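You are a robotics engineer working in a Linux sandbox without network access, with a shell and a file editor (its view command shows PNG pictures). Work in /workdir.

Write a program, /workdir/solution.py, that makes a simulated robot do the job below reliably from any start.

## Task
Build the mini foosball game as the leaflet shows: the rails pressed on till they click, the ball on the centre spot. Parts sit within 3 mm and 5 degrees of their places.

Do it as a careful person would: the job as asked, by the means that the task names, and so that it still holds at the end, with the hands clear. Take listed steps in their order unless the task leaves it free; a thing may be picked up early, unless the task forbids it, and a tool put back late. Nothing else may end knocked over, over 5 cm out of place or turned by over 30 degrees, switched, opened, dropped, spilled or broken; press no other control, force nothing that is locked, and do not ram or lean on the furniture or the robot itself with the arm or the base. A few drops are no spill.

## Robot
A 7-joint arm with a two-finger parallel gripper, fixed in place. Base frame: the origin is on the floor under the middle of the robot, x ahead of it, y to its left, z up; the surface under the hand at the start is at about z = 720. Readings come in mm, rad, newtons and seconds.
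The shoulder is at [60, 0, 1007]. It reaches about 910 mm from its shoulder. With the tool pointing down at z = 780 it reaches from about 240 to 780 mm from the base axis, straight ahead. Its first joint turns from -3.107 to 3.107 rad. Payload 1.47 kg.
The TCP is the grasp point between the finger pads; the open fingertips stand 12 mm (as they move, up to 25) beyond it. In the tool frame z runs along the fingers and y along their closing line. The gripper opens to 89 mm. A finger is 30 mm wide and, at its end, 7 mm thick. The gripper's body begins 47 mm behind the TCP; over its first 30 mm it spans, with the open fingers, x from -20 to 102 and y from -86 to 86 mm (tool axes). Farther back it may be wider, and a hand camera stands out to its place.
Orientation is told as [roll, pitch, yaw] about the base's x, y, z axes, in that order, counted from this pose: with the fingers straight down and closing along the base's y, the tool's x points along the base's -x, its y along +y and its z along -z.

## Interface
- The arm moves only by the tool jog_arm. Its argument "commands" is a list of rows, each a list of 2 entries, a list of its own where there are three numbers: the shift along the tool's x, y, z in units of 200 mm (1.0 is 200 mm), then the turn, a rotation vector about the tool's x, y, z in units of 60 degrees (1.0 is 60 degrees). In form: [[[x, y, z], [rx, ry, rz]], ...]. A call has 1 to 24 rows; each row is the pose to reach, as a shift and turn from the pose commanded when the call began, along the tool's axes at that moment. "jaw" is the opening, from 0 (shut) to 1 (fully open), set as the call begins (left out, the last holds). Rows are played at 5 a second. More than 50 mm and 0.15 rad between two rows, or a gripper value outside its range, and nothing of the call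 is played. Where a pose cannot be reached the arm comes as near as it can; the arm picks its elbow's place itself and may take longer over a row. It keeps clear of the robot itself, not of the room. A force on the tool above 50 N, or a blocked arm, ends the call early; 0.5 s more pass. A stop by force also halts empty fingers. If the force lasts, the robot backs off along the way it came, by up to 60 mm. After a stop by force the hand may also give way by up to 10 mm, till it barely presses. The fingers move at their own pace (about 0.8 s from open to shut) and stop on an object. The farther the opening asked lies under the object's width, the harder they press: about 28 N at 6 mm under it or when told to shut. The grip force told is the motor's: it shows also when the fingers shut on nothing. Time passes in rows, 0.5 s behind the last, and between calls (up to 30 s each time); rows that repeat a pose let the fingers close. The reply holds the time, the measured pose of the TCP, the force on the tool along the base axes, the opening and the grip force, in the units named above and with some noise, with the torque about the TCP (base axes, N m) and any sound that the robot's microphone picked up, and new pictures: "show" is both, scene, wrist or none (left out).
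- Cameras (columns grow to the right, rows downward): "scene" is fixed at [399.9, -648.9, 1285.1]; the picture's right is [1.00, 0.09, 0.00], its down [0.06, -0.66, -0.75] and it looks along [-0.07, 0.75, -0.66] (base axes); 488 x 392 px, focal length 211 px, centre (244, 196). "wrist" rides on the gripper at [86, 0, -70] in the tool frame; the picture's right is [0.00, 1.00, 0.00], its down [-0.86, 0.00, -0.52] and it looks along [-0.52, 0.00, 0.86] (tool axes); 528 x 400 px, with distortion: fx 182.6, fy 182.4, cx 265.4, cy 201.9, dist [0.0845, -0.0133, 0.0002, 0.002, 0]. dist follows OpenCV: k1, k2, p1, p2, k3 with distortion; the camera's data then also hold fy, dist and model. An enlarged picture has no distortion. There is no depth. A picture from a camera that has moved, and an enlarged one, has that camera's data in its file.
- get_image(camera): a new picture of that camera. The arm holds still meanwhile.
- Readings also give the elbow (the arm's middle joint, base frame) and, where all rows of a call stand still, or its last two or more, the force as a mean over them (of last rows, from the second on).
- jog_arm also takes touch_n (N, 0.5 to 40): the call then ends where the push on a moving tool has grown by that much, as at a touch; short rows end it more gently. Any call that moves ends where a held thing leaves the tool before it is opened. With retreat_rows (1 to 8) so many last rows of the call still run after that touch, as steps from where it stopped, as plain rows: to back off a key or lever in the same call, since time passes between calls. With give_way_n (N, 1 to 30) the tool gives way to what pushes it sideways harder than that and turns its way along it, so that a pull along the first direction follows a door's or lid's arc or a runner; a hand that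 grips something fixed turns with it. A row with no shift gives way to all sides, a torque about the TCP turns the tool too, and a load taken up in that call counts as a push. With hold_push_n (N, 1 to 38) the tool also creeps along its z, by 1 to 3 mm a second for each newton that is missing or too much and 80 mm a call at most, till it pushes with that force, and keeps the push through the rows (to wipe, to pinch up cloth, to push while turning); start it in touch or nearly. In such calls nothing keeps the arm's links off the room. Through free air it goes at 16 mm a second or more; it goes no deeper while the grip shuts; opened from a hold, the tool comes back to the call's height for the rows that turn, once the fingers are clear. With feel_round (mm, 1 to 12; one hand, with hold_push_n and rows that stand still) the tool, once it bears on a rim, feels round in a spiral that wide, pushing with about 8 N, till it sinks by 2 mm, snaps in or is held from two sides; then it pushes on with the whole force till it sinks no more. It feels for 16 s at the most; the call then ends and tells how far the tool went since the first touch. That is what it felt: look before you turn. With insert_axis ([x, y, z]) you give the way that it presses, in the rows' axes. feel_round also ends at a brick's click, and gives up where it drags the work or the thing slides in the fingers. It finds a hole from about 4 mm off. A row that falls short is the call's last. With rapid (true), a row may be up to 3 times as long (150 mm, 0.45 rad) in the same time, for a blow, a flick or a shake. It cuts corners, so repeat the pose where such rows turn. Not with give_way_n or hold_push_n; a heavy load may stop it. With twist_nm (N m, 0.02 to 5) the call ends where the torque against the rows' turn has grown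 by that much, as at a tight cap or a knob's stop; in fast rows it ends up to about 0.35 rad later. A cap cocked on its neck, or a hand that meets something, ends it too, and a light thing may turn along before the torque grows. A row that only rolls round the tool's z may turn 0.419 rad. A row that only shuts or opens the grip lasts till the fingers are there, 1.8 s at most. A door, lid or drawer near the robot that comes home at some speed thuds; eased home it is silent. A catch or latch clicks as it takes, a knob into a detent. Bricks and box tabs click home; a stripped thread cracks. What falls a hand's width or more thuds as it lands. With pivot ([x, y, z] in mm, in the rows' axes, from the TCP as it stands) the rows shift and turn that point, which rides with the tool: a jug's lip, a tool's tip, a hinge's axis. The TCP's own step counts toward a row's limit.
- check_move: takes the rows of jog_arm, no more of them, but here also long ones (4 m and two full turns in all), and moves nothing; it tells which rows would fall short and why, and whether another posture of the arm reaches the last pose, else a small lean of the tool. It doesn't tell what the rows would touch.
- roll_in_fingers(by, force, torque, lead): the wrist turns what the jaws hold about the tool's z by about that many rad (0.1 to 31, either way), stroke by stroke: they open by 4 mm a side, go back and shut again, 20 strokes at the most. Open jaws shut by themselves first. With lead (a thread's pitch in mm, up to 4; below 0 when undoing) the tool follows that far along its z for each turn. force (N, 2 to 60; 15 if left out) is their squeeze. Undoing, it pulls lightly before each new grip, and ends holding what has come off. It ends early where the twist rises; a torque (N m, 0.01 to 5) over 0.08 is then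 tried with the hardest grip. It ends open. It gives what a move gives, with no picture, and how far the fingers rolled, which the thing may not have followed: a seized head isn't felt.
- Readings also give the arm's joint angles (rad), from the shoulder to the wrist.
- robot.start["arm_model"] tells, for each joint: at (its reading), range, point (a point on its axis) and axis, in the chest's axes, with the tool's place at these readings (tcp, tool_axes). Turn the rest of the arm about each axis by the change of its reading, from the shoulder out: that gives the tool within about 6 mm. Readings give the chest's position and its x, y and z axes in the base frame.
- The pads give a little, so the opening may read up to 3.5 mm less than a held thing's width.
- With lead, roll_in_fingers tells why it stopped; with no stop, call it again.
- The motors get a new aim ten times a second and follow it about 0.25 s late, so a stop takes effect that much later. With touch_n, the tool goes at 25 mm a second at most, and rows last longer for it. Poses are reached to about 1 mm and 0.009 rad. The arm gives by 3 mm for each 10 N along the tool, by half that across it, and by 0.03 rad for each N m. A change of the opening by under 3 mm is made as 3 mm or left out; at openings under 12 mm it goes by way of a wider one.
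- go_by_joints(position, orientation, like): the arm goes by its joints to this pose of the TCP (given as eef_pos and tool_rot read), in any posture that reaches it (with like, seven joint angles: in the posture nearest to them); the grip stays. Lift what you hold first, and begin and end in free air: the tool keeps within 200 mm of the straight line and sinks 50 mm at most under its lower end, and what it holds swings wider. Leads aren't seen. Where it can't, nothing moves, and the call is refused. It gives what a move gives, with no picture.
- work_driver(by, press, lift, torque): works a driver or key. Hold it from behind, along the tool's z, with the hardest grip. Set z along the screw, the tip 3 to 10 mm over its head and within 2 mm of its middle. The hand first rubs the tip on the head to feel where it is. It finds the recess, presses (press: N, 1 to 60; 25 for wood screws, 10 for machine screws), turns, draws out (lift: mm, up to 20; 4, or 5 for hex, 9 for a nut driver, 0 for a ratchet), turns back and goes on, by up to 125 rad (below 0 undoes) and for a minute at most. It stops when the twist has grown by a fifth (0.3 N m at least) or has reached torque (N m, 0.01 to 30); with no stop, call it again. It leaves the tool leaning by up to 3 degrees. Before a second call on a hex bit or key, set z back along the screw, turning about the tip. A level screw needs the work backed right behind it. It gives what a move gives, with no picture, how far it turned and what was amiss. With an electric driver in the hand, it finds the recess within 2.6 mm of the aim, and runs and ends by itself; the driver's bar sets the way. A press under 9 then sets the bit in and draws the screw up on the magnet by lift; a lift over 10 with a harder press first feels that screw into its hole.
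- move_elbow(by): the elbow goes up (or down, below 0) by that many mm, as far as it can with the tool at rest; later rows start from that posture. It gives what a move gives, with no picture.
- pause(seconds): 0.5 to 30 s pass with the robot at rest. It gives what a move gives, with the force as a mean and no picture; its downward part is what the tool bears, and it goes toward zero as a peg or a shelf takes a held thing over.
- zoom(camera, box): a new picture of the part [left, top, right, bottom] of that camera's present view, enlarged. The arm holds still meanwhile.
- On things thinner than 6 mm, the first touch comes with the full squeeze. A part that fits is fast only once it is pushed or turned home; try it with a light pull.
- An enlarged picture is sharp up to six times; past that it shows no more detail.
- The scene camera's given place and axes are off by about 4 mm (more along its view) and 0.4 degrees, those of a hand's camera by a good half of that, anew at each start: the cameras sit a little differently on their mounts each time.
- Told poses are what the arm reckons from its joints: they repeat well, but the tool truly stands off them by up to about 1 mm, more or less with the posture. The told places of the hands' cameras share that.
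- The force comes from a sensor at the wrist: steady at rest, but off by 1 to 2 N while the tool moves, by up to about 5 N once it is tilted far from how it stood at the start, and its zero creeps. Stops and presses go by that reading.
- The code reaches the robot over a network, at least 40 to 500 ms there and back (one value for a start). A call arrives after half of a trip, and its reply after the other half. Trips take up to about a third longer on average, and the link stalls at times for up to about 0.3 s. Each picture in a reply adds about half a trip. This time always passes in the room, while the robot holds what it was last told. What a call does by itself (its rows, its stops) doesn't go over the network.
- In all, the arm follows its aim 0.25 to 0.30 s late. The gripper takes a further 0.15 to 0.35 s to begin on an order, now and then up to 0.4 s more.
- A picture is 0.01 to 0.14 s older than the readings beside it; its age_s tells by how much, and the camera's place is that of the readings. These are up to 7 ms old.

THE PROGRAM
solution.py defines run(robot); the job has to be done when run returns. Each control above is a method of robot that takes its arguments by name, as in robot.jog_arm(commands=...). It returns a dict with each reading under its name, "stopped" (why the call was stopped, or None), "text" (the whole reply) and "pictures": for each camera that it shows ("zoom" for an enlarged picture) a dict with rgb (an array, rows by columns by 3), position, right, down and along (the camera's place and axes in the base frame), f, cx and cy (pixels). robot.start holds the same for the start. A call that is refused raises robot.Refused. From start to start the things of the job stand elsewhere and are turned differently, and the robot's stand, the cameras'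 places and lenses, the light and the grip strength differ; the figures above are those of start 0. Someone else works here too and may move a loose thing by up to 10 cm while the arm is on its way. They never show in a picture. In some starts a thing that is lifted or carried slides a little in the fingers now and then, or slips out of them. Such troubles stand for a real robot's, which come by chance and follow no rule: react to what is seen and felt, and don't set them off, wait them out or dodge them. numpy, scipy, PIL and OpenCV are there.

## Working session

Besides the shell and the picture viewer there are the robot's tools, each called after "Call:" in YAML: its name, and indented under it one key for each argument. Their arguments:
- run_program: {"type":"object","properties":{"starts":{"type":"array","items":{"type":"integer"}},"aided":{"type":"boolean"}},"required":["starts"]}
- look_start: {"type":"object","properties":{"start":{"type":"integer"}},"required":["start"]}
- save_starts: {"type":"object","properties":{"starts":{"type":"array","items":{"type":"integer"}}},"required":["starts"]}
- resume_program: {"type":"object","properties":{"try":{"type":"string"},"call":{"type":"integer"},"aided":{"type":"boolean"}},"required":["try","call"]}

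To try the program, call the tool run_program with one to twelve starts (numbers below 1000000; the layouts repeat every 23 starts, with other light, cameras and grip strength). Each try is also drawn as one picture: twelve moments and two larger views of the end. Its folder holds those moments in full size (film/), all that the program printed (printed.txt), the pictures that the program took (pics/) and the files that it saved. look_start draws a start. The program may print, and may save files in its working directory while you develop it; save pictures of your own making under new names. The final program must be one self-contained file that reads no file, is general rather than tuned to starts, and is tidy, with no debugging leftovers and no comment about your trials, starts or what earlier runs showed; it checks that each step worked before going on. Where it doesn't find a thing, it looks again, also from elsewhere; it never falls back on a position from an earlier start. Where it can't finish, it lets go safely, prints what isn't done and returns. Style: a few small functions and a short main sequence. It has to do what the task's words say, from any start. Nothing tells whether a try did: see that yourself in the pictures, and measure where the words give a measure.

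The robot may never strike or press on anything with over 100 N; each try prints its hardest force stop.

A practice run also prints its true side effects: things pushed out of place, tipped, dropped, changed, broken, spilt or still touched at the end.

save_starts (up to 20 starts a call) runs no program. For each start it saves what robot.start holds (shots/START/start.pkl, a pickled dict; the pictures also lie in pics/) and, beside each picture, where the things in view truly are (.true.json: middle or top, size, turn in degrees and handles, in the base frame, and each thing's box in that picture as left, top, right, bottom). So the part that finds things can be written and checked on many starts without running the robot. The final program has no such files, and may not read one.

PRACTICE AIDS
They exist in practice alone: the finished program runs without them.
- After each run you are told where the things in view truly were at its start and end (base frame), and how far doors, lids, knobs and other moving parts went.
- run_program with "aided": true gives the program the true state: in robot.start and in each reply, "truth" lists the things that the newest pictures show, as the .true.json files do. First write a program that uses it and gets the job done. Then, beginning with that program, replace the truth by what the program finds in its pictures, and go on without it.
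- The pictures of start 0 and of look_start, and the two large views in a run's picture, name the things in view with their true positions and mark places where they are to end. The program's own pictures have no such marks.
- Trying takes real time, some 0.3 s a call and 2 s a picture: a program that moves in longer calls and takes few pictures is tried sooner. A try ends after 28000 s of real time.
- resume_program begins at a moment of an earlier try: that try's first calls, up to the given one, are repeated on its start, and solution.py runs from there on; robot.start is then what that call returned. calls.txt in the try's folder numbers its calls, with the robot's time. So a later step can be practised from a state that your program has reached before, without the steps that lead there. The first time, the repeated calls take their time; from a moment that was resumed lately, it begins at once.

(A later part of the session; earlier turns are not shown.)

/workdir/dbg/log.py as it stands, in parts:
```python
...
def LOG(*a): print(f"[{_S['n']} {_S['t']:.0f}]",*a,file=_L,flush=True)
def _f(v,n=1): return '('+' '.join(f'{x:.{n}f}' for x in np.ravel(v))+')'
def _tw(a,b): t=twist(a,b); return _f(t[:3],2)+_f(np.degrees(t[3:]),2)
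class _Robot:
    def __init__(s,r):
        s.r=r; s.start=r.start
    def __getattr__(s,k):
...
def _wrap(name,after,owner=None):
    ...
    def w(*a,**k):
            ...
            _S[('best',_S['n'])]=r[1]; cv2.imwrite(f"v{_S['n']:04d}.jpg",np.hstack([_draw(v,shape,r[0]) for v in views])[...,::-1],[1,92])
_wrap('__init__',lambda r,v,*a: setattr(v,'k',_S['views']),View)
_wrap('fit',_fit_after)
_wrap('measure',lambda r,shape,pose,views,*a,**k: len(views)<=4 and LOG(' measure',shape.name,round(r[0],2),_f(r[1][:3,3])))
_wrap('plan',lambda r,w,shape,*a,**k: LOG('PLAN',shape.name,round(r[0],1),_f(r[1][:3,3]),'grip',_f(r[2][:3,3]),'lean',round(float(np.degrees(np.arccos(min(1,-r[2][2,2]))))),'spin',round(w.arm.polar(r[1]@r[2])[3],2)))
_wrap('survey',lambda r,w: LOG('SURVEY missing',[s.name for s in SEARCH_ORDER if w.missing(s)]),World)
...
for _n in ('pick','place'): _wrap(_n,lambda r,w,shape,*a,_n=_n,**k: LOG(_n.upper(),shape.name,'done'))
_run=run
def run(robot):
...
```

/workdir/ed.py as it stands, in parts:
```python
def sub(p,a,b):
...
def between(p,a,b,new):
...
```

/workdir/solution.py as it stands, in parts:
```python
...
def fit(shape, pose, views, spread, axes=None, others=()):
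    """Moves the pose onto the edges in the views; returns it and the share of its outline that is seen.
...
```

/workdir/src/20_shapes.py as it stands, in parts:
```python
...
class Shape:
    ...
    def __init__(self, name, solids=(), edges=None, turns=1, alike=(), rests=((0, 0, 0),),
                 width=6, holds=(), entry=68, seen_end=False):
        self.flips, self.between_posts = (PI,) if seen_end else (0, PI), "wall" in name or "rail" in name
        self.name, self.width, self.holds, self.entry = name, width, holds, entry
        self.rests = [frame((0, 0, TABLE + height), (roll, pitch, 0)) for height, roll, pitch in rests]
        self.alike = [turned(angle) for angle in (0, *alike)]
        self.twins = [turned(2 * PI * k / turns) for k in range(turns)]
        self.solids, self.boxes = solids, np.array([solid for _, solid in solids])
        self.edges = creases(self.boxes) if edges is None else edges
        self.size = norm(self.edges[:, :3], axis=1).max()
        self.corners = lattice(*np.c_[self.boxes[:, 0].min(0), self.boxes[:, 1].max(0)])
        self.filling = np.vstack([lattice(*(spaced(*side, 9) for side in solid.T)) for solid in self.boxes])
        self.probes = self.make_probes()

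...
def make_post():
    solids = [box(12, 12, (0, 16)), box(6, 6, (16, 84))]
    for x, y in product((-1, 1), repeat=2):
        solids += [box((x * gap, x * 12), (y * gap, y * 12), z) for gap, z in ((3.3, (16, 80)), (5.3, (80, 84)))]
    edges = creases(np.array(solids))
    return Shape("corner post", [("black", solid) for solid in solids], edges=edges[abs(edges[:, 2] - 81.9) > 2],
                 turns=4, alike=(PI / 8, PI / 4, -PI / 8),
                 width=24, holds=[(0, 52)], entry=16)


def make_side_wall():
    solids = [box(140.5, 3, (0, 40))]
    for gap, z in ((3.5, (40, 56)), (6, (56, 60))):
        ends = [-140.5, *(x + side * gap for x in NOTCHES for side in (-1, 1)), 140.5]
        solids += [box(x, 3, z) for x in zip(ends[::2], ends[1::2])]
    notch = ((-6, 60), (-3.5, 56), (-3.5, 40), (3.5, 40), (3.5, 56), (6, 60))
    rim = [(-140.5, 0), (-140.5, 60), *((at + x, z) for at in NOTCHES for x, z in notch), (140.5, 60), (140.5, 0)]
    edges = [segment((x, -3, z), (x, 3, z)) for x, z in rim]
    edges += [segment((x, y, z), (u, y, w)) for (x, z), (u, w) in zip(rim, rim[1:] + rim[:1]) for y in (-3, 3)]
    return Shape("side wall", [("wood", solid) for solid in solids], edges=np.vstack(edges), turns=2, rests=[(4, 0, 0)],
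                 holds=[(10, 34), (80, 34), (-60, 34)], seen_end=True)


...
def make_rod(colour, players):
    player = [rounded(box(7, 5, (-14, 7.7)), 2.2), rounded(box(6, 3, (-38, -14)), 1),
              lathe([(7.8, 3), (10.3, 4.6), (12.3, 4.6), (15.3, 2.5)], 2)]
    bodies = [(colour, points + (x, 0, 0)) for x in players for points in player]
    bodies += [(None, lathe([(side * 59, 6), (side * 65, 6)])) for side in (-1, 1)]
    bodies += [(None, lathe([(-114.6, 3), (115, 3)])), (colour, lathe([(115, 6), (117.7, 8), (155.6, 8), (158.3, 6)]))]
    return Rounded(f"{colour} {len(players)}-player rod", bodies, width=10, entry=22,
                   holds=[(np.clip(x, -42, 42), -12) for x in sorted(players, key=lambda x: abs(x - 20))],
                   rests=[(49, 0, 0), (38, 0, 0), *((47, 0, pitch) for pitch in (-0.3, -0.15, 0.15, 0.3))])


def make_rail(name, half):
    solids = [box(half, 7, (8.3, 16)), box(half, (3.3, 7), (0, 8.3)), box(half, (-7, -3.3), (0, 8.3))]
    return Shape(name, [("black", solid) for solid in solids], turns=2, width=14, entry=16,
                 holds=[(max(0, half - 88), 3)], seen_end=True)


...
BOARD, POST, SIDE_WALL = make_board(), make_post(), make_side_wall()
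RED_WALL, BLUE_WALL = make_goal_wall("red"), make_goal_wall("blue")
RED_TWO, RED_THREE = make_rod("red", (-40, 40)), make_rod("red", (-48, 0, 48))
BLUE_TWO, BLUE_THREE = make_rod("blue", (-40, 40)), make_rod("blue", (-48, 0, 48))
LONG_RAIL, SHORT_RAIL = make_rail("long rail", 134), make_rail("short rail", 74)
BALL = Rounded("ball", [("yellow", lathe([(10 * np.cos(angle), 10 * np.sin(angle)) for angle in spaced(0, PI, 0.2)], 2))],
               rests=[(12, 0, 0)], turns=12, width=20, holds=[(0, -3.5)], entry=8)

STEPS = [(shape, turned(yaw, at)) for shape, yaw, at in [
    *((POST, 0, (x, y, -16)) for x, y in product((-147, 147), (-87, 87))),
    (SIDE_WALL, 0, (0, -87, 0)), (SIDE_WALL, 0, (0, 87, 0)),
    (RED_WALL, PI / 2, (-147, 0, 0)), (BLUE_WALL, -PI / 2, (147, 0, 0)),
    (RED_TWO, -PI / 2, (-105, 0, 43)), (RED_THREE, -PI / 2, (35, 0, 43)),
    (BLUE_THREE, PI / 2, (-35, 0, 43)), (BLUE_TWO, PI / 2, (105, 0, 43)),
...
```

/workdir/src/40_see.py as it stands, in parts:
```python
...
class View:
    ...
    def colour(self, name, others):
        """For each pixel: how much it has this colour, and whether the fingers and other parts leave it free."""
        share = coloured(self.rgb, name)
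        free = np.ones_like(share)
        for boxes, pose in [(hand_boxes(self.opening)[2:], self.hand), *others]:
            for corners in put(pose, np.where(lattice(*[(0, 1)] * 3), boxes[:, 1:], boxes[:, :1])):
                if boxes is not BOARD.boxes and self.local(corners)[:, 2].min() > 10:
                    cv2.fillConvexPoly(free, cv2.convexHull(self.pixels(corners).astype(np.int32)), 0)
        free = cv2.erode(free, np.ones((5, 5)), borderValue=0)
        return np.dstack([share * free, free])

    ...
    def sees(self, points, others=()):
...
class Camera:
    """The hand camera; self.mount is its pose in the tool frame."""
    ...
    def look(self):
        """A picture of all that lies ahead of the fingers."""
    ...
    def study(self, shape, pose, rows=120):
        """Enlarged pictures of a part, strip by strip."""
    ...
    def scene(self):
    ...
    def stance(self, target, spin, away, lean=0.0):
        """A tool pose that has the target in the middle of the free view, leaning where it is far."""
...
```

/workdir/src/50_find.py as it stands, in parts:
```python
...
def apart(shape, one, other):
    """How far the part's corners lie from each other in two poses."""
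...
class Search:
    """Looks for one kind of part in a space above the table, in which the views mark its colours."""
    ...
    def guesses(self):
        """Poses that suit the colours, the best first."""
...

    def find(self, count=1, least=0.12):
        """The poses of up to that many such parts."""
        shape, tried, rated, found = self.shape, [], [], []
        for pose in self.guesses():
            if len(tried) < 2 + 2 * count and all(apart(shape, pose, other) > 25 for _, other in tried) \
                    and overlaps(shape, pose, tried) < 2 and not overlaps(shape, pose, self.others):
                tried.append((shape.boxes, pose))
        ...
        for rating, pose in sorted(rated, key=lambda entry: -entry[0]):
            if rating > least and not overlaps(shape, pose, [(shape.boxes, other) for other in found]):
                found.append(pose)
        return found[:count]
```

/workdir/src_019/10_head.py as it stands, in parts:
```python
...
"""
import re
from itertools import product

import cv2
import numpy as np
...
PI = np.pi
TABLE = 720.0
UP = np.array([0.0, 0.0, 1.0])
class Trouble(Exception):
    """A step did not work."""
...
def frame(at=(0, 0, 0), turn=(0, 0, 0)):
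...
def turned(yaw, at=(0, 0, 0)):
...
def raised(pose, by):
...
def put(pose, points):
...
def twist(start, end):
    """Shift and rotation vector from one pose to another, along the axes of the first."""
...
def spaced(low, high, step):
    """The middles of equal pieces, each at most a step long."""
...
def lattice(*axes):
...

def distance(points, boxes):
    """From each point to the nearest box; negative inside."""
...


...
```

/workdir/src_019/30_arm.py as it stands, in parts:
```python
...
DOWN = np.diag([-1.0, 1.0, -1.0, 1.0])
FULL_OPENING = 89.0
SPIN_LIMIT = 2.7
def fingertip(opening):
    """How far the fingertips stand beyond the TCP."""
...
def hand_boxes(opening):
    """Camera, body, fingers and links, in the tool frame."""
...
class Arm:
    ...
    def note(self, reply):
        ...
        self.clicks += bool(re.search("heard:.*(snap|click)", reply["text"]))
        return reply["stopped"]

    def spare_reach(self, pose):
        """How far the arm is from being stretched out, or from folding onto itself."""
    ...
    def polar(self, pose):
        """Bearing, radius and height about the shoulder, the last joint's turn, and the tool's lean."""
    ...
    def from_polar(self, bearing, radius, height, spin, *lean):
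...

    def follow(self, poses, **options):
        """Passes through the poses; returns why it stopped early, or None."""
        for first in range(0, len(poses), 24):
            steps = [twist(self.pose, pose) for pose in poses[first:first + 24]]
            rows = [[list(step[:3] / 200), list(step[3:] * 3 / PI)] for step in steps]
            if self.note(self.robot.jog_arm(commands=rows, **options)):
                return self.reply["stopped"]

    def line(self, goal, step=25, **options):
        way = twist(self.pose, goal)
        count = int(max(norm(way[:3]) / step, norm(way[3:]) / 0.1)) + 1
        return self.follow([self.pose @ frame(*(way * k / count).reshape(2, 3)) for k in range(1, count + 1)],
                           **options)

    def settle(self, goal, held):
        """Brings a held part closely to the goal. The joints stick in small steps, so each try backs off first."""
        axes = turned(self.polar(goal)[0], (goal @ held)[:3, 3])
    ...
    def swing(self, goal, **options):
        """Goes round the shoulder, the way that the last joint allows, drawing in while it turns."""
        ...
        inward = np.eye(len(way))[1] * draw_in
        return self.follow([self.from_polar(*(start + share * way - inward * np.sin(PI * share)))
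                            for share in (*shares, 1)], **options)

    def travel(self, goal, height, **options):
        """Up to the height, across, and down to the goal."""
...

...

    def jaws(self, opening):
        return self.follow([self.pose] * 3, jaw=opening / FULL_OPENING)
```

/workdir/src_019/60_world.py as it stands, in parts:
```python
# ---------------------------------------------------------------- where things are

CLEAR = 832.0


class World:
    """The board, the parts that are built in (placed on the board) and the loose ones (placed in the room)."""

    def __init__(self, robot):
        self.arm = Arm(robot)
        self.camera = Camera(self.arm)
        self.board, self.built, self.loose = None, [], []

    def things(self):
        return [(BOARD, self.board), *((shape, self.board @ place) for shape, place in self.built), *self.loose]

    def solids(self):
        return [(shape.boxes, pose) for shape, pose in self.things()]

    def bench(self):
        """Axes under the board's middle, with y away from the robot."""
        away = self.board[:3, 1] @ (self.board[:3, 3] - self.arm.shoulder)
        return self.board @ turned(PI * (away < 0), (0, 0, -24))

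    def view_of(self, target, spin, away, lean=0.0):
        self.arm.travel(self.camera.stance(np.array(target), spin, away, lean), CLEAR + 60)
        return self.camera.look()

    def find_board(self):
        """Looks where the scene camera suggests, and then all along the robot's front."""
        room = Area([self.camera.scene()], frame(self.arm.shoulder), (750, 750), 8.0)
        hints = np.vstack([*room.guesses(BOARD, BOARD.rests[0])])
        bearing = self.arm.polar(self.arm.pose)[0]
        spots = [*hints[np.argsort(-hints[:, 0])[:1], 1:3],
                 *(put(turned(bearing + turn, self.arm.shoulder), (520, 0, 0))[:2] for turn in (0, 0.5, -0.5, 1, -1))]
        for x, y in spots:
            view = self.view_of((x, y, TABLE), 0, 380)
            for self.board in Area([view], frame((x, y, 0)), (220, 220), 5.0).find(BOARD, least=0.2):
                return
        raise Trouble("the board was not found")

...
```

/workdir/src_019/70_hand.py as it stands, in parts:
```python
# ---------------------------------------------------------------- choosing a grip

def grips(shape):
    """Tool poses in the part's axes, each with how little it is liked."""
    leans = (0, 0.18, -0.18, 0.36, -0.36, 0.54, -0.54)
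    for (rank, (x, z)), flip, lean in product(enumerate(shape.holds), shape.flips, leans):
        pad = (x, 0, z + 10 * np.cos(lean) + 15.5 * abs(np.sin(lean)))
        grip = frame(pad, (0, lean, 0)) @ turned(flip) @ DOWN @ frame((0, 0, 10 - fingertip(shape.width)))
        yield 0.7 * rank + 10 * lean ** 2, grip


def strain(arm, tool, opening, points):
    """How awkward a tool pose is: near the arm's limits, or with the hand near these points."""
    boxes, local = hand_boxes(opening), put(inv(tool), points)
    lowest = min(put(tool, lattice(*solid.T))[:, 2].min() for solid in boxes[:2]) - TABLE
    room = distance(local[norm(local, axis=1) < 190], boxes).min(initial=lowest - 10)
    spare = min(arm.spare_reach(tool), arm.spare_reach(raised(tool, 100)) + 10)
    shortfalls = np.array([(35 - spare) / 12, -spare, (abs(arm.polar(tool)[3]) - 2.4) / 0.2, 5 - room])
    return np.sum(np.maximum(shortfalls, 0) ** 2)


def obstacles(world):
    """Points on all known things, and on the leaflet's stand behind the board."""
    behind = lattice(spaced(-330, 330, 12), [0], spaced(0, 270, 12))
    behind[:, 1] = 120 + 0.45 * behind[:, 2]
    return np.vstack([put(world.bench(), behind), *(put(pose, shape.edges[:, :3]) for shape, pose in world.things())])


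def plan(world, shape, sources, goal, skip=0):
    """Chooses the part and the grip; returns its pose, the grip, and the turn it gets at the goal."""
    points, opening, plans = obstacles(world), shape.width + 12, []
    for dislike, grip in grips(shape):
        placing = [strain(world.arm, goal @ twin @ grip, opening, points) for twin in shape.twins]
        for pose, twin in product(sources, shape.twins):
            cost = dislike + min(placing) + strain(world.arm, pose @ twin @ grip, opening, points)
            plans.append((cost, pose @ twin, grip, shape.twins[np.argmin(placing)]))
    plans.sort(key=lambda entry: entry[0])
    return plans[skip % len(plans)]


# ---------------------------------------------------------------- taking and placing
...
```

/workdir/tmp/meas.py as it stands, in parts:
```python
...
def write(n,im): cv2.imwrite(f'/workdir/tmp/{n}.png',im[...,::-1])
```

```bash
cd /workdir && python3 - <<'EOF'
from ed import *
sub('src/10_head.py','import re\nfrom itertools','import re\nfrom collections import namedtuple\nfrom contextlib import suppress\nfrom itertools')
sub('src/10_head.py','def distance(points','''def vertices(boxes):
    return np.where(lattice(*[(0, 1)] * 3), boxes[:, 1:], boxes[:, :1])


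def distance(points''')
sub('src/40_see.py','put(pose, np.where(lattice(*[(0, 1)] * 3), boxes[:, 1:], boxes[:, :1]))','put(pose, vertices(boxes))')
between('src/30_arm.py','    def follow','    def line','''    def follow(self, poses, **options):
        """Passes through the poses; tells whether a touch that was asked for ended the move."""
        for first in range(0, len(poses), 24):
            steps = [twist(self.pose, pose) for pose in poses[first:first + 24]]
            rows = [[list(step[:3] / 200), list(step[3:] * 3 / PI)] for step in steps]
            self.call(self.robot.jog_arm, commands=rows, **options)
            if self.reply["stopped"] and "left the tool" in self.reply["stopped"]:
                raise Trouble("it slipped out of the fingers")
            if self.reply["stopped"] and options.keys() - {"jaw"}:
                return True
            if self.reply["stopped"] or "out of reach" in self.reply["text"] and \\
                    norm(twist(self.pose, poses[:first + 24][-1])[:3]) > 5:
                raise Trouble("the arm did not get there")
        return False

''')
sub('src/30_arm.py','''        return reply["stopped"]
''','''
    def call(self, control, **arguments):
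        try:
            self.note(control(**arguments))
        except self.robot.Refused as refusal:
            raise Trouble(f"a move was refused ({refusal})") from refusal
''')
between('src/30_arm.py','    def travel','    def jaws','''    def rise(self, height, **options):
        if self.pose[2, 3] < height - 5:
            self.line(raised(self.pose, height - self.pose[2, 3]), **options)

    def travel(self, goal, height, **options):
        """Up to the height, across, and down to the goal."""
        if abs(self.reply["joint angles"][2]) > 0.6:
            self.straighten()
        self.rise(height)
        below = max(0, height - goal[2, 3])
        self.swing(raised(goal, below), **options)
        if below:
            self.line(goal)

    def straighten(self):
        """Puts the elbow, which drifts aside as the arm moves, over the line from the shoulder to the hand."""
        self.rise(self.shoulder[2] - 80)
        bearing, radius, height, spin = self.polar(self.pose)[:4]
        spin = np.clip(spin, -SPIN_LIMIT, SPIN_LIMIT)
        goal = self.from_polar(bearing, np.clip(radius, 350, 550), max(height, -30), spin)
        angles = Rotation.from_matrix((goal @ DOWN)[:3, :3]).as_euler("xyz")
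        with suppress(Trouble):
            self.call(self.robot.go_by_joints, position=list(goal[:3, 3]), orientation=list(angles),
                      like=[bearing, 0, 0, 2, 0, 1.2, -spin])

''')
sub('src/30_arm.py','''        return self.follow([self.from_polar(*(start + share * way - inward * np.sin(PI * share)))
                            for share in (*shares, 1)], **options)''','''        self.follow([self.from_polar(*(start + share * way - inward * np.sin(PI * share))) for share in (*shares, 1)],
                    **options)''')
sub('src/30_arm.py','        return self.follow([self.pose] * 3, jaw','        self.follow([self.pose] * 3, jaw')

open('src/60_world.py','w').write('''# ---------------------------------------------------------------- where things are

CLEAR = 832.0
SEARCH_ORDER = (SIDE_WALL, RED_WALL, BLUE_WALL, RED_THREE, BLUE_THREE, RED_TWO, BLUE_TWO, LONG_RAIL, SHORT_RAIL,
                POST, BALL)


class World:
    """The board, the parts that are built in (placed on the board) and the loose ones (placed in the room)."""

    def __init__(self, robot):
        self.arm = Arm(robot)
        self.camera = Camera(self.arm)
        self.board, self.built, self.loose, self.surveys = None, [], [], 0

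    def things(self):
        return [(BOARD, self.board), *((shape, self.board @ spot) for shape, spot in self.built), *self.loose]

    def solids(self):
        return [(shape.boxes, pose) for shape, pose in self.things()]

    def forget(self, shape, pose):
        self.loose = [(kind, other) for kind, other in self.loose if kind is not shape or apart(shape, pose, other) > 1]

    def bench(self):
        """Axes under the board's middle, with y away from the robot."""
        away = self.board[:3, 1] @ (self.board[:3, 3] - self.arm.shoulder)
        return self.board @ turned(PI * (away < 0), (0, 0, -24))

    def steps(self):
        """The leaflet's steps; of two like parts, the one on the robot's side comes first."""
        facing = inv(self.board) @ raised(self.bench(), 24)
        return [(shape, facing @ spot if len(shape.twins) > 1 else spot) for shape, spot in STEPS]

    def view_of(self, target, spin, away, lean=0.0):
        with suppress(Trouble):
            self.arm.travel(self.camera.stance(np.array(target), spin, away, lean), CLEAR + 60)
        return self.camera.look()

    def find_board(self):
        """Looks where the scene camera suggests, and then all along the robot's front."""
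        hint = Search(BOARD, [self.camera.scene()], frame(self.arm.shoulder), (750, 750), cell=8.0).guesses()[0]
        bearing = self.arm.polar(self.arm.pose)[0]
        spots = [hint, *(turned(bearing + turn, self.arm.shoulder) @ frame((520, 0, 0)) for turn in (0, 0.7, -0.7))]
        for spot in spots:
            view = self.view_of((*spot[:2, 3], TABLE), 0, 380)
            for self.board in Search(BOARD, [view], spot, (350, 350), cell=5.0).find():
                return
        raise Trouble("the board was not found")

    def calibrate(self):
        """Finds how the camera truly sits on the hand, from the board seen in several directions."""
        marks, seen = BOARD.edges[::10, :3], []
        for spin, away, lean in ((0, 200, 0.3), (1.2, 230, 0), (2.5, 230, 0.15), (0, 260, -0.2), (-1.5, 230, 0)):
            view = self.view_of(self.board[:3, 3], spin, away, lean)
            pose = fit(BOARD, self.board, [view], (16, 16, 0, 0, 0, 0.05))[0]
            pose, support = fit(BOARD, pose, [view], (2, 2, 8, 0.015, 0.015, 0.01))
            if support > 0.45:
                shown = marks[view.sees(put(pose, marks))]
                seen.append((view, shown, view.pixels(put(pose, shown))))

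        def misses(values):
            error, board = frame(values[:3], values[3:6]), self.board @ turned(values[9], values[6:9])
            pixels = [view.pixels(put(view.pose @ inv(view.pose @ error) @ board, shown)) - at
                      for view, shown, at in seen]
            return np.r_[0.3 * np.vstack(pixels).ravel(), values[:3] / 3, values[3:6] / 0.007, values[8] / 0.5]

        if len(seen) < 3:
            raise Trouble("the board was not seen well enough")
        values = least_squares(misses, np.zeros(10), x_scale="jac", loss="soft_l1").x
        self.camera.mount = self.camera.mount @ frame(values[:3], values[3:6])
        self.board = self.board @ turned(values[9], values[6:9])

    def track_board(self, view, held=(), shift=4):
        """Measures the board anew in a close view."""
        others = [*self.solids()[1:], *held]
        pose, support = fit(BOARD, self.board, [view], (shift, shift, 1.5, 0, 0, shift / 200), others=others)
        if support < 0.4:
            raise Trouble("the board is not where it was")
        self.board = pose

    def check_board(self):
        try:
            self.track_board(self.view_of(self.board[:3, 3], 0, 250), shift=16)
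        except Trouble:
            self.find_board()

    def survey(self):
        """Looks over the whole bench from both sides, each time from other places, and lists the loose parts."""
        bench, views, side = self.bench(), [], (-1) ** self.surveys
        for spin, y, order in ((0, -50, 1), (2.6 * side, -130, -1)):
            views += [self.view_of(put(bench, (x - 40 * (side < 0), y, 0)), spin, 360)
                      for x in np.linspace(-500, 460, 7)[::order]]
        self.loose, self.surveys = [], self.surveys + 1
        for shape in SEARCH_ORDER:
            missing = sum(kind is shape for kind, _ in STEPS) - sum(kind is shape for kind, _ in self.built)
            if missing:
                search = Search(shape, views, bench @ frame((0, -50, 0)), (760, 350), self.solids(), 4.0)
                self.loose += [(shape, pose) for pose in search.find(missing)]

    def locate(self, shape):
        """Where such parts lie."""
        for _ in range(2):
            if not any(kind is shape for kind, _ in self.loose):
                self.survey()
        poses = [pose for kind, pose in self.loose if kind is shape]
        if not poses:
            raise Trouble("it was not found")
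        return poses

    def search_near(self, shape, spot):
        """Looks round about for a part that has been moved or has fallen; returns its pose in a list, if found."""
        along = self.bench()[:2, 0]
        views = [self.view_of((*(spot[:2] + shift * along), TABLE), spin, 320)
                 for spin, shift in ((0, -120), (0, 120), (1.3, 0), (2.6, 120), (2.6, -120))]
        found = Search(shape, views, frame(spot), (300, 300), self.solids()).find()
        self.loose += [(shape, pose) for pose in found]
        return found

    def inspect(self, shape, spot):
        """Measures a part against the board, from above and from beside; returns its pose, if it is about there."""
        arm, views = self.arm, []
        for side in (0, 70):
            arm.line(max((arm.pose @ frame((0, way, 0)) for way in (-side, side)), key=arm.spare_reach))
            views.append(self.camera.look())
            self.track_board(views[-1], [(shape.boxes, self.board @ spot)])
            views[-1].pose, views[-1].hand = inv(self.board) @ views[-1].pose, inv(self.board) @ views[-1].hand
        others = [(kind.boxes, place) for kind, place in self.built]
        fits = [fit(shape, spot, views, (shift, shift, shift, 5 * turn, turn, turn), others=others)
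                for shift, turn in ((2, 0.01), (8, 0.05))]
        pose, support = max(fits[0], (fits[1][0], fits[1][1] - 0.03), key=lambda result: result[1])
        if support < 0.3:
            raise Trouble("it is not seen in its place")
        return pose


''')

open('src/70_hand.py','w').write('''# ---------------------------------------------------------------- choosing a grip

Grip = namedtuple("Grip", "tool width dislike")


def grips(shape):
    """The ways to hold an upright part, with the tool's pose in the part's axes."""
    leans = 0.18 * np.arange(-4, 5)
    for (rank, (x, z)), flip, lean in product(enumerate(shape.holds), shape.flips, leans):
        pad = (x, 0, z + 10 * np.cos(lean) + 15.5 * abs(np.sin(lean)))
        tool = frame(pad, (0, lean, 0)) @ turned(flip) @ DOWN @ frame((0, 0, 10 - fingertip(shape.width)))
        yield Grip(tool, shape.width, 0.7 * rank + 10 * lean ** 2)


def strain(arm, tool, opening, points):
    """How awkward a tool pose is: near the arm's limits, or with the hand near the table or these points."""
    boxes, local = hand_boxes(opening), put(inv(tool), points)
    lowest = put(tool, vertices(boxes[:2]))[..., 2].min() - TABLE
    room = distance(local[norm(local, axis=1) < 190], boxes).min(initial=lowest - 10)
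    spare = min(arm.spare_reach(tool), arm.spare_reach(raised(tool, 100)) + 10)
    shortfalls = np.array([(35 - spare) / 12, -spare, (abs(arm.polar(tool)[3]) - 2.4) / 0.2, 5 - room])
    return np.sum(np.maximum(shortfalls, 0) ** 2)


def obstacles(world):
    """Points on all known things, and on the leaflet's stand behind the board."""
    behind = lattice(spaced(-330, 330, 12), [0], spaced(0, 270, 12))
    behind[:, 1] = 120 + 0.45 * behind[:, 2]
    return np.vstack([put(world.bench(), behind), *(put(pose, shape.edges[:, :3]) for shape, pose in world.things())])


def plan(hand, shape, sources, goals, choices):
    """Chooses a part, a grip and a goal so that the hand has room and reach at both ends."""
    points, plans = obstacles(hand.world), []
    for grip in choices:
        placing = [strain(hand.arm, goal @ grip.tool, grip.width + 12, points) for goal in goals]
        for pose in (source @ twin for source in sources for twin in shape.twins):
            tool = pose @ grip.tool
            cost = grip.dislike + min(placing) + strain(hand.arm, tool, grip.width + 12, points)
            cost += 20 * sum(norm(twist(tool, other) / (15, 15, 15, 0.3, 0.3, 0.3)) < 1 for other in hand.missed)
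            plans.append((cost, pose, grip, goals[np.argmin(placing)]))
    cost, *best = min(plans, key=lambda entry: entry[0])
    if cost > 150:
        raise Trouble("it is out of reach")
    return best


# ---------------------------------------------------------------- taking and placing

class Hand:
    """Handles one part at a time. self.held is its pose in the tool frame, self.home where it was taken."""

    def __init__(self, world):
        self.world, self.arm, self.camera = world, world.arm, world.camera
        self.shape, self.held, self.home, self.width, self.missed = None, None, None, 0, []

    def holding(self):
        return self.held is not None and -4.5 < self.arm.opening - self.width < 1.5

    def check(self):
        if not self.holding():
            raise Trouble("it is not in the fingers")

    def approach(self, shape, pose, grip):
        """Comes down over a part, measuring it twice on the way; returns its pose."""
        for height, shift in ((CLEAR + 50, 7), (put(pose, shape.corners)[:, 2].max() + 45, 3)):
            tool = pose @ grip.tool
            hover = raised(tool, height - tool[2, 3])
            if shift > 3:
                self.arm.travel(hover, height, jaw=(grip.width + 12) / FULL_OPENING)
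            elif self.arm.line(hover, touch_n=5):
                raise Trouble("the hand met something")
            rating, seen = measure(shape, pose, self.camera.study(shape, pose, 400), shift, self.world.solids())
            if rating < 0.06:
                raise Trouble("it is not where it was")
            pose = min((seen @ twin for twin in shape.twins), key=lambda other: norm(twist(pose, other)[3:]))
        return pose

    def grasp(self, shape, pose, grip):
        self.world.forget(shape, pose)
        self.shape, self.width = shape, grip.width
        self.home = self.approach(shape, pose, grip)
        tool = self.home @ grip.tool
        self.missed.append(tool)
        heights = np.linspace(self.arm.pose[2, 3] - tool[2, 3], 0, 14)
        if self.arm.follow([raised(tool, height) for height in heights], touch_n=5):
            raise Trouble("the fingers met something")
        self.arm.jaws(max(0, grip.width - 9))
        self.held = inv(grip.tool)
        self.check()
        self.missed.pop()

    def clear_of(self, pose):
        """The tool pose that has the part over this pose, high enough to pass over everything."""
        tool = pose @ inv(self.held)
        lowest = min(put(pose, self.shape.corners)[:, 2].min(), put(tool, vertices(hand_boxes(self.width)))[..., 2].min())
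        return raised(tool, CLEAR - lowest)

    def carry(self, pose):
        top = self.clear_of(self.arm.pose @ self.held)
        self.arm.rise(min(self.arm.pose[2, 3] + 25, top[2, 3]), step=5)
        self.arm.rise(top[2, 3])
        self.check()
        self.arm.swing(self.clear_of(pose))

    def measure(self):
        """Finds the part's pose in the fingers from close views; it may have slid on the pads."""
        for _ in range(3):
            self.check()
            tool, before = self.arm.pose, self.held
            views = self.camera.study(self.shape, tool @ before)
            fits = [fit(self.shape, tool @ raised(before, sunk), views, (slide, 0.5, slide, 0.001, turn, 0.001),
                        tool @ frame((0, 0, 15))) for sunk, slide, turn in ((0, 3, 0.03), (3, 8, 0.1), (14, 10, 0.1))]
            pose, support = max(fits, key=lambda result: result[1])
            self.held = inv(tool) @ pose
            if support > 0.3 and apart(self.shape, before, self.held) < 5:
                return
        raise Trouble("it is not seen in the fingers")

    def over(self, pose, above, along=0, dip=0):
        """The tool pose that has the part above the pose, shifted along itself and with one end dipped."""
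        return pose @ frame((along, 0, above), (0, dip / self.shape.corners[-1, 0], 0)) @ inv(self.held)

    def enter(self, seat):
        """Leads the part into its guides; between two posts one end goes first. Tells whether it went freely."""
        stops = [(7, -1.3, 4.5), (-0.5, -1.3, 4.5), (-0.5, 1.3, 4.5), (-5, 1.3, 0), (-7, 0, 0)]
        stops = np.array(stops if self.shape.between_posts else [(2.5, 0, 0), (-8, 0, 0)]) + (self.shape.entry, 0, 0)
        path = [row for one, other in zip(stops, stops[1:]) for row in np.linspace(one, other, 6)[1:]]
        self.arm.settle(self.over(seat, *stops[0]), self.held)
        torque = np.array(self.arm.reply["wrist_torque"])
        touched = self.arm.follow([self.over(seat, *row) for row in path], touch_n=4)
        return not touched and abs((self.arm.reply["wrist_torque"] - torque) @ self.arm.pose[:3, 1]) < 0.2

    def insert(self, spot):
        """Carries the part to its spot on the board, lowers it until it is borne, and lets go."""
        arm, world, entry = self.arm, self.world, self.shape.entry
        self.carry(world.board @ spot)
        for _ in range(5):
            self.measure()
            arm.line(self.over(world.board @ spot, entry + 8), 8, touch_n=5)
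            world.track_board(self.camera.look(), [(self.shape.boxes, arm.pose @ self.held)])
            self.measure()
            seat = world.board @ spot
            if self.enter(seat):
                arm.line(self.over(seat, -0.5), 4, touch_n=6)
            elif self.shape is POST and arm.pose[2, 3] < self.over(seat, entry + 1.5)[2, 3]:
                arm.follow([arm.pose] * 2, hold_push_n=8, feel_round=2, insert_axis=list(-arm.pose[2, :3]))
            self.check()
            if arm.pose[2, 3] - self.over(seat, 0)[2, 3] < 4:
                return self.let_go()
            arm.line(self.over(seat, entry + 20), 10)
        raise Trouble("it does not go in")

    def lower(self, pose):
        """Lowers the part toward the pose until it is borne, and lets go."""
        if not self.arm.line(raised(pose, 20) @ inv(self.held), 10, touch_n=5):
            self.arm.line(raised(pose, -8) @ inv(self.held), 2, touch_n=3)
        self.check()
        self.let_go()

    def move(self, shape, pose, goals, choices):
        """Sets a loose part down elsewhere."""
        pose, grip, goal = plan(self, shape, [pose], goals, choices)
        self.grasp(shape, pose, grip)
        self.carry(goal)
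        self.measure()
        self.lower(goal)
        self.world.loose.append((shape, goal))

    def let_go(self):
        self.held = None
        self.arm.jaws(self.width + 10)
        self.arm.rise(self.arm.pose[2, 3] + 30, step=6)
        self.arm.rise(CLEAR + 40)

    def give_up(self):
        """Frees the hand; a part that is still in it goes back to where it was taken."""
        with suppress(Trouble):
            if self.holding():
                self.carry(self.home)
                self.lower(self.home)
        with suppress(Trouble):
            self.let_go()

    def press(self, spot, clicks):
        """Presses a rail down with shut fingers, harder and harder, until there is one more click."""
        arm = self.arm
        for along in (0, 50, -50):
            if arm.clicks > clicks:
                return
            top = self.world.board @ spot @ frame((along, 0, 16 + fingertip(0)))
            tool = min((top @ turned(flip) @ DOWN for flip in (0, PI)),
                       key=lambda pose: strain(arm, pose, 0, np.zeros((0, 3))) + norm(twist(arm.pose, pose)[3:]))
            arm.travel(raised(tool, 25), CLEAR + 30, jaw=0)
            arm.line(raised(tool, -5), 3, touch_n=4)
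            with suppress(Trouble):
                while arm.clicks == clicks and arm.reply["force"][2] < 44 and abs(arm.pose[2, 3] - tool[2, 3]) < 5:
                    arm.follow([frame(np.multiply(arm.reply["force"], (0.15, 0.15, 0)) - 2.5 * UP) @ arm.pose])
            arm.line(raised(tool, 60), 10)
        if arm.clicks == clicks:
            raise Trouble("it does not click")


''')

open('src/90_run.py','w').write('''# ---------------------------------------------------------------- the job

REACH = 695.0


def draw_board(world, hand):
    """Draws the board nearer by its first side wall, if the place of the other is out of reach."""
    out = put(world.bench(), (0, 87, 0))[:2] - world.arm.shoulder[:2]
    if norm(out) < REACH + 10:
        return
    shift = frame((*(out * (REACH / norm(out) - 1)), 0))
    for shape, pose in world.loose:
        if distance(put(inv(shift @ world.board) @ pose, shape.filling), BOARD.boxes).min() < 12:
            hand.move(shape, pose, [shift @ pose @ twin for twin in shape.twins], grips(shape))
    wall = world.board @ world.built[-1][1]
    choices = [grip for grip in grips(SIDE_WALL) if abs(grip.tool[0, 3]) < 20]
    pose, grip, _ = plan(hand, SIDE_WALL, [wall], [shift @ wall @ twin for twin in SIDE_WALL.twins], choices)
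    world.arm.travel(raised(pose @ grip.tool, 60), CLEAR + 50, jaw=(grip.width + 12) / FULL_OPENING)
    if world.arm.line(pose @ grip.tool, 5, touch_n=5):
        raise Trouble("the fingers met something")
    world.arm.jaws(0)
    before = world.arm.pose
    world.arm.line(shift @ before, 4, touch_n=30)
    world.board = frame((*(world.arm.pose - before)[:2, 3], 0)) @ world.board
    hand.let_go()
    world.check_board()


def seated(shape, pose, spot):
    miss = twist(spot, pose)
    return norm(miss[:2]) < 2.2 and abs(miss[2]) < 3.5 and (shape is BALL or norm(miss[3:]) < 0.08)


def build(world, hand, shape, spot):
    """Brings one part to its spot, and starts over whenever a check fails."""
    found, reason = [], "it does not sit right"
    for _ in range(8):
        sources = found or world.locate(shape)
        try:
            if shape is SIDE_WALL and world.built[-1][0] is SIDE_WALL:
                draw_board(world, hand)
            goals = [world.board @ spot @ twin for twin in shape.twins]
            pose, grip, goal = plan(hand, shape, sources, goals, grips(shape))
            hand.grasp(shape, pose, grip)
            hand.insert(inv(world.board) @ goal)
            pose = world.inspect(shape, spot)
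            if seated(shape, pose, spot):
                return world.built.append((shape, spot))
            found = [world.board @ pose]
        except Trouble as trouble:
            reason = trouble
            hand.give_up()
            found = world.search_near(hand.shape or shape, world.arm.pose[:3, 3])
            found = found if hand.shape is shape else []
            world.check_board()
    raise Trouble(reason)


def run(robot):
    world = World(robot)
    hand, done = Hand(world), 0
    try:
        world.arm.straighten()
        world.find_board()
        world.calibrate()
        for shape, spot in world.steps():
            clicks = world.arm.clicks
            build(world, hand, shape, spot)
            if shape in (LONG_RAIL, SHORT_RAIL):
                hand.press(spot, clicks)
            done += 1
    except Trouble as trouble:
        print(f"Stopped: {trouble}. Not done: {', '.join(shape.name for shape, _ in STEPS[done:])}.")
        hand.give_up()
    with suppress(Trouble):
        world.arm.rise(CLEAR + 120)
''')
sub('src/50_find.py','def find(self, count=1, least=0.12):','def find(self, count=1):')
sub('src/50_find.py','if rating > least and','if rating > shape.least and')
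sub('src/20_shapes.py','entry=68, seen_end=False):','entry=68, seen_end=False, least=0.15):')
sub('src/20_shapes.py','self.name, self.width, self.holds, self.entry = name, width, holds, entry','self.name, self.width, self.holds, self.entry, self.least = name, width, holds, entry, least')
sub('src/20_shapes.py','(-60, 34)], seen_end=True)','(-60, 34)], seen_end=True, least=0.11)')
sub('src/20_shapes.py','bodies, width=10, entry=22,','bodies, width=10, entry=22, least=0.2,')
sub('src/20_shapes.py','holds=[(max(0, half - 88), 3)], seen_end=True)','holds=[(max(0, half - 88), 3)], seen_end=True, least=0.21)')
sub('src/20_shapes.py','width=24, holds=[(0, 52)], entry=16)','width=24, holds=[(0, 52)], entry=16, least=0.2)')
sub('src/20_shapes.py','rests=[(12, 0, 0)], turns=12','rests=[(11, 0, 0), (34, 0, 0)], turns=12')
between('dbg/log.py',"_wrap('plan'","_run=run",'''_wrap('plan',lambda r,h,shape,*a,**k: LOG('PLAN',shape.name,_f(r[0][:3,3]),'grip',_f(r[1].tool[:3,3]),'lean',round(float(np.degrees(np.arccos(min(1,-(r[0]@r[1].tool)[2,2]))))),round(float(np.degrees(np.arccos(min(1,-(r[2]@r[1].tool)[2,2]))))),'spin',round(h.arm.polar(r[0]@r[1].tool)[3],2),round(h.arm.polar(r[2]@r[1].tool)[3],2)))
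_wrap('survey',lambda r,w: LOG('SURVEY missing',[s.name for s in SEARCH_ORDER if sum(k is s for k,_ in STEPS)>sum(k is s for k,_ in w.things())]),World)
_wrap('find',lambda r,s,*a: LOG('FIND',s.shape.name,[(round(float(a),2),_f(p[:3,3],0),round(float(np.degrees(np.arccos(min(1,p[2,2])))))) for a,p in s.debug[:len(r)+2]]),Search)
_wrap('calibrate',lambda r,w: LOG('CAL',_f(w.camera.mount[:3,3],2),_f(Rotation.from_matrix(w.camera.mount[:3,:3]).as_rotvec(),5),_f(w.board[:3,3])),World)
_wrap('inspect',lambda r,w,shape,spot: LOG('INSPECT',shape.name,_tw(spot,r),round(_S.get(('best',_S['n']),0),2),'' if seated(shape,r,spot) else 'NOT SEATED'),World)
for _n in ('grasp','insert','move','press'): _wrap(_n,lambda r,h,*a,_n=_n,**k: LOG(_n.upper(),h.shape.name,'done'),Hand)
_near=World.search_near
def _search_near(w,shape,spot):
    i=len(_V); r=_near(w,shape,spot)
    _pickle.dump(dict(shape=shape.name,spot=spot,things=[(s.name,p) for s,p in w.things()[:len(w.things())-len(r)]],found=r,truth=_S['truth'],views=[(v.rgb.astype('u1'),v.focal,v.centre,v.pose,v.hand,v.opening,v.k) for v in _V[i:]]),open(f"near{_S['n']:04d}.pkl",'wb')); return r
World.search_near=_search_near
''')
sub('dbg/log.py',"_wrap('__init__',lambda r,v,*a: setattr(v,'k',_S['views']),View)","_V=[]\n_wrap('__init__',lambda r,v,*a: (setattr(v,'k',_S['views']),_V.append(v),_V.__setitem__(slice(0,max(0,len(_V)-8)),[None]*max(0,len(_V)-8))),View)")
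sub('dbg/log.py',"s.r=r; s.start=r.start","s.r=r; s.start=r.start; s.Refused=r.Refused")
EOF
./build.sh dbg/log.py && python3 -m pyflakes solution.py 2>&1 | head; cp solution.py /tmp/sol_check.py; grep -n "J3/7" dbg/log.py | head -2 | cut -c1-80
```

```text
python3.13: No module named pyflakes
20:                LOG('  .',k,len(kw.get('commands',())),o or '',_f(r['eef_pos'
```

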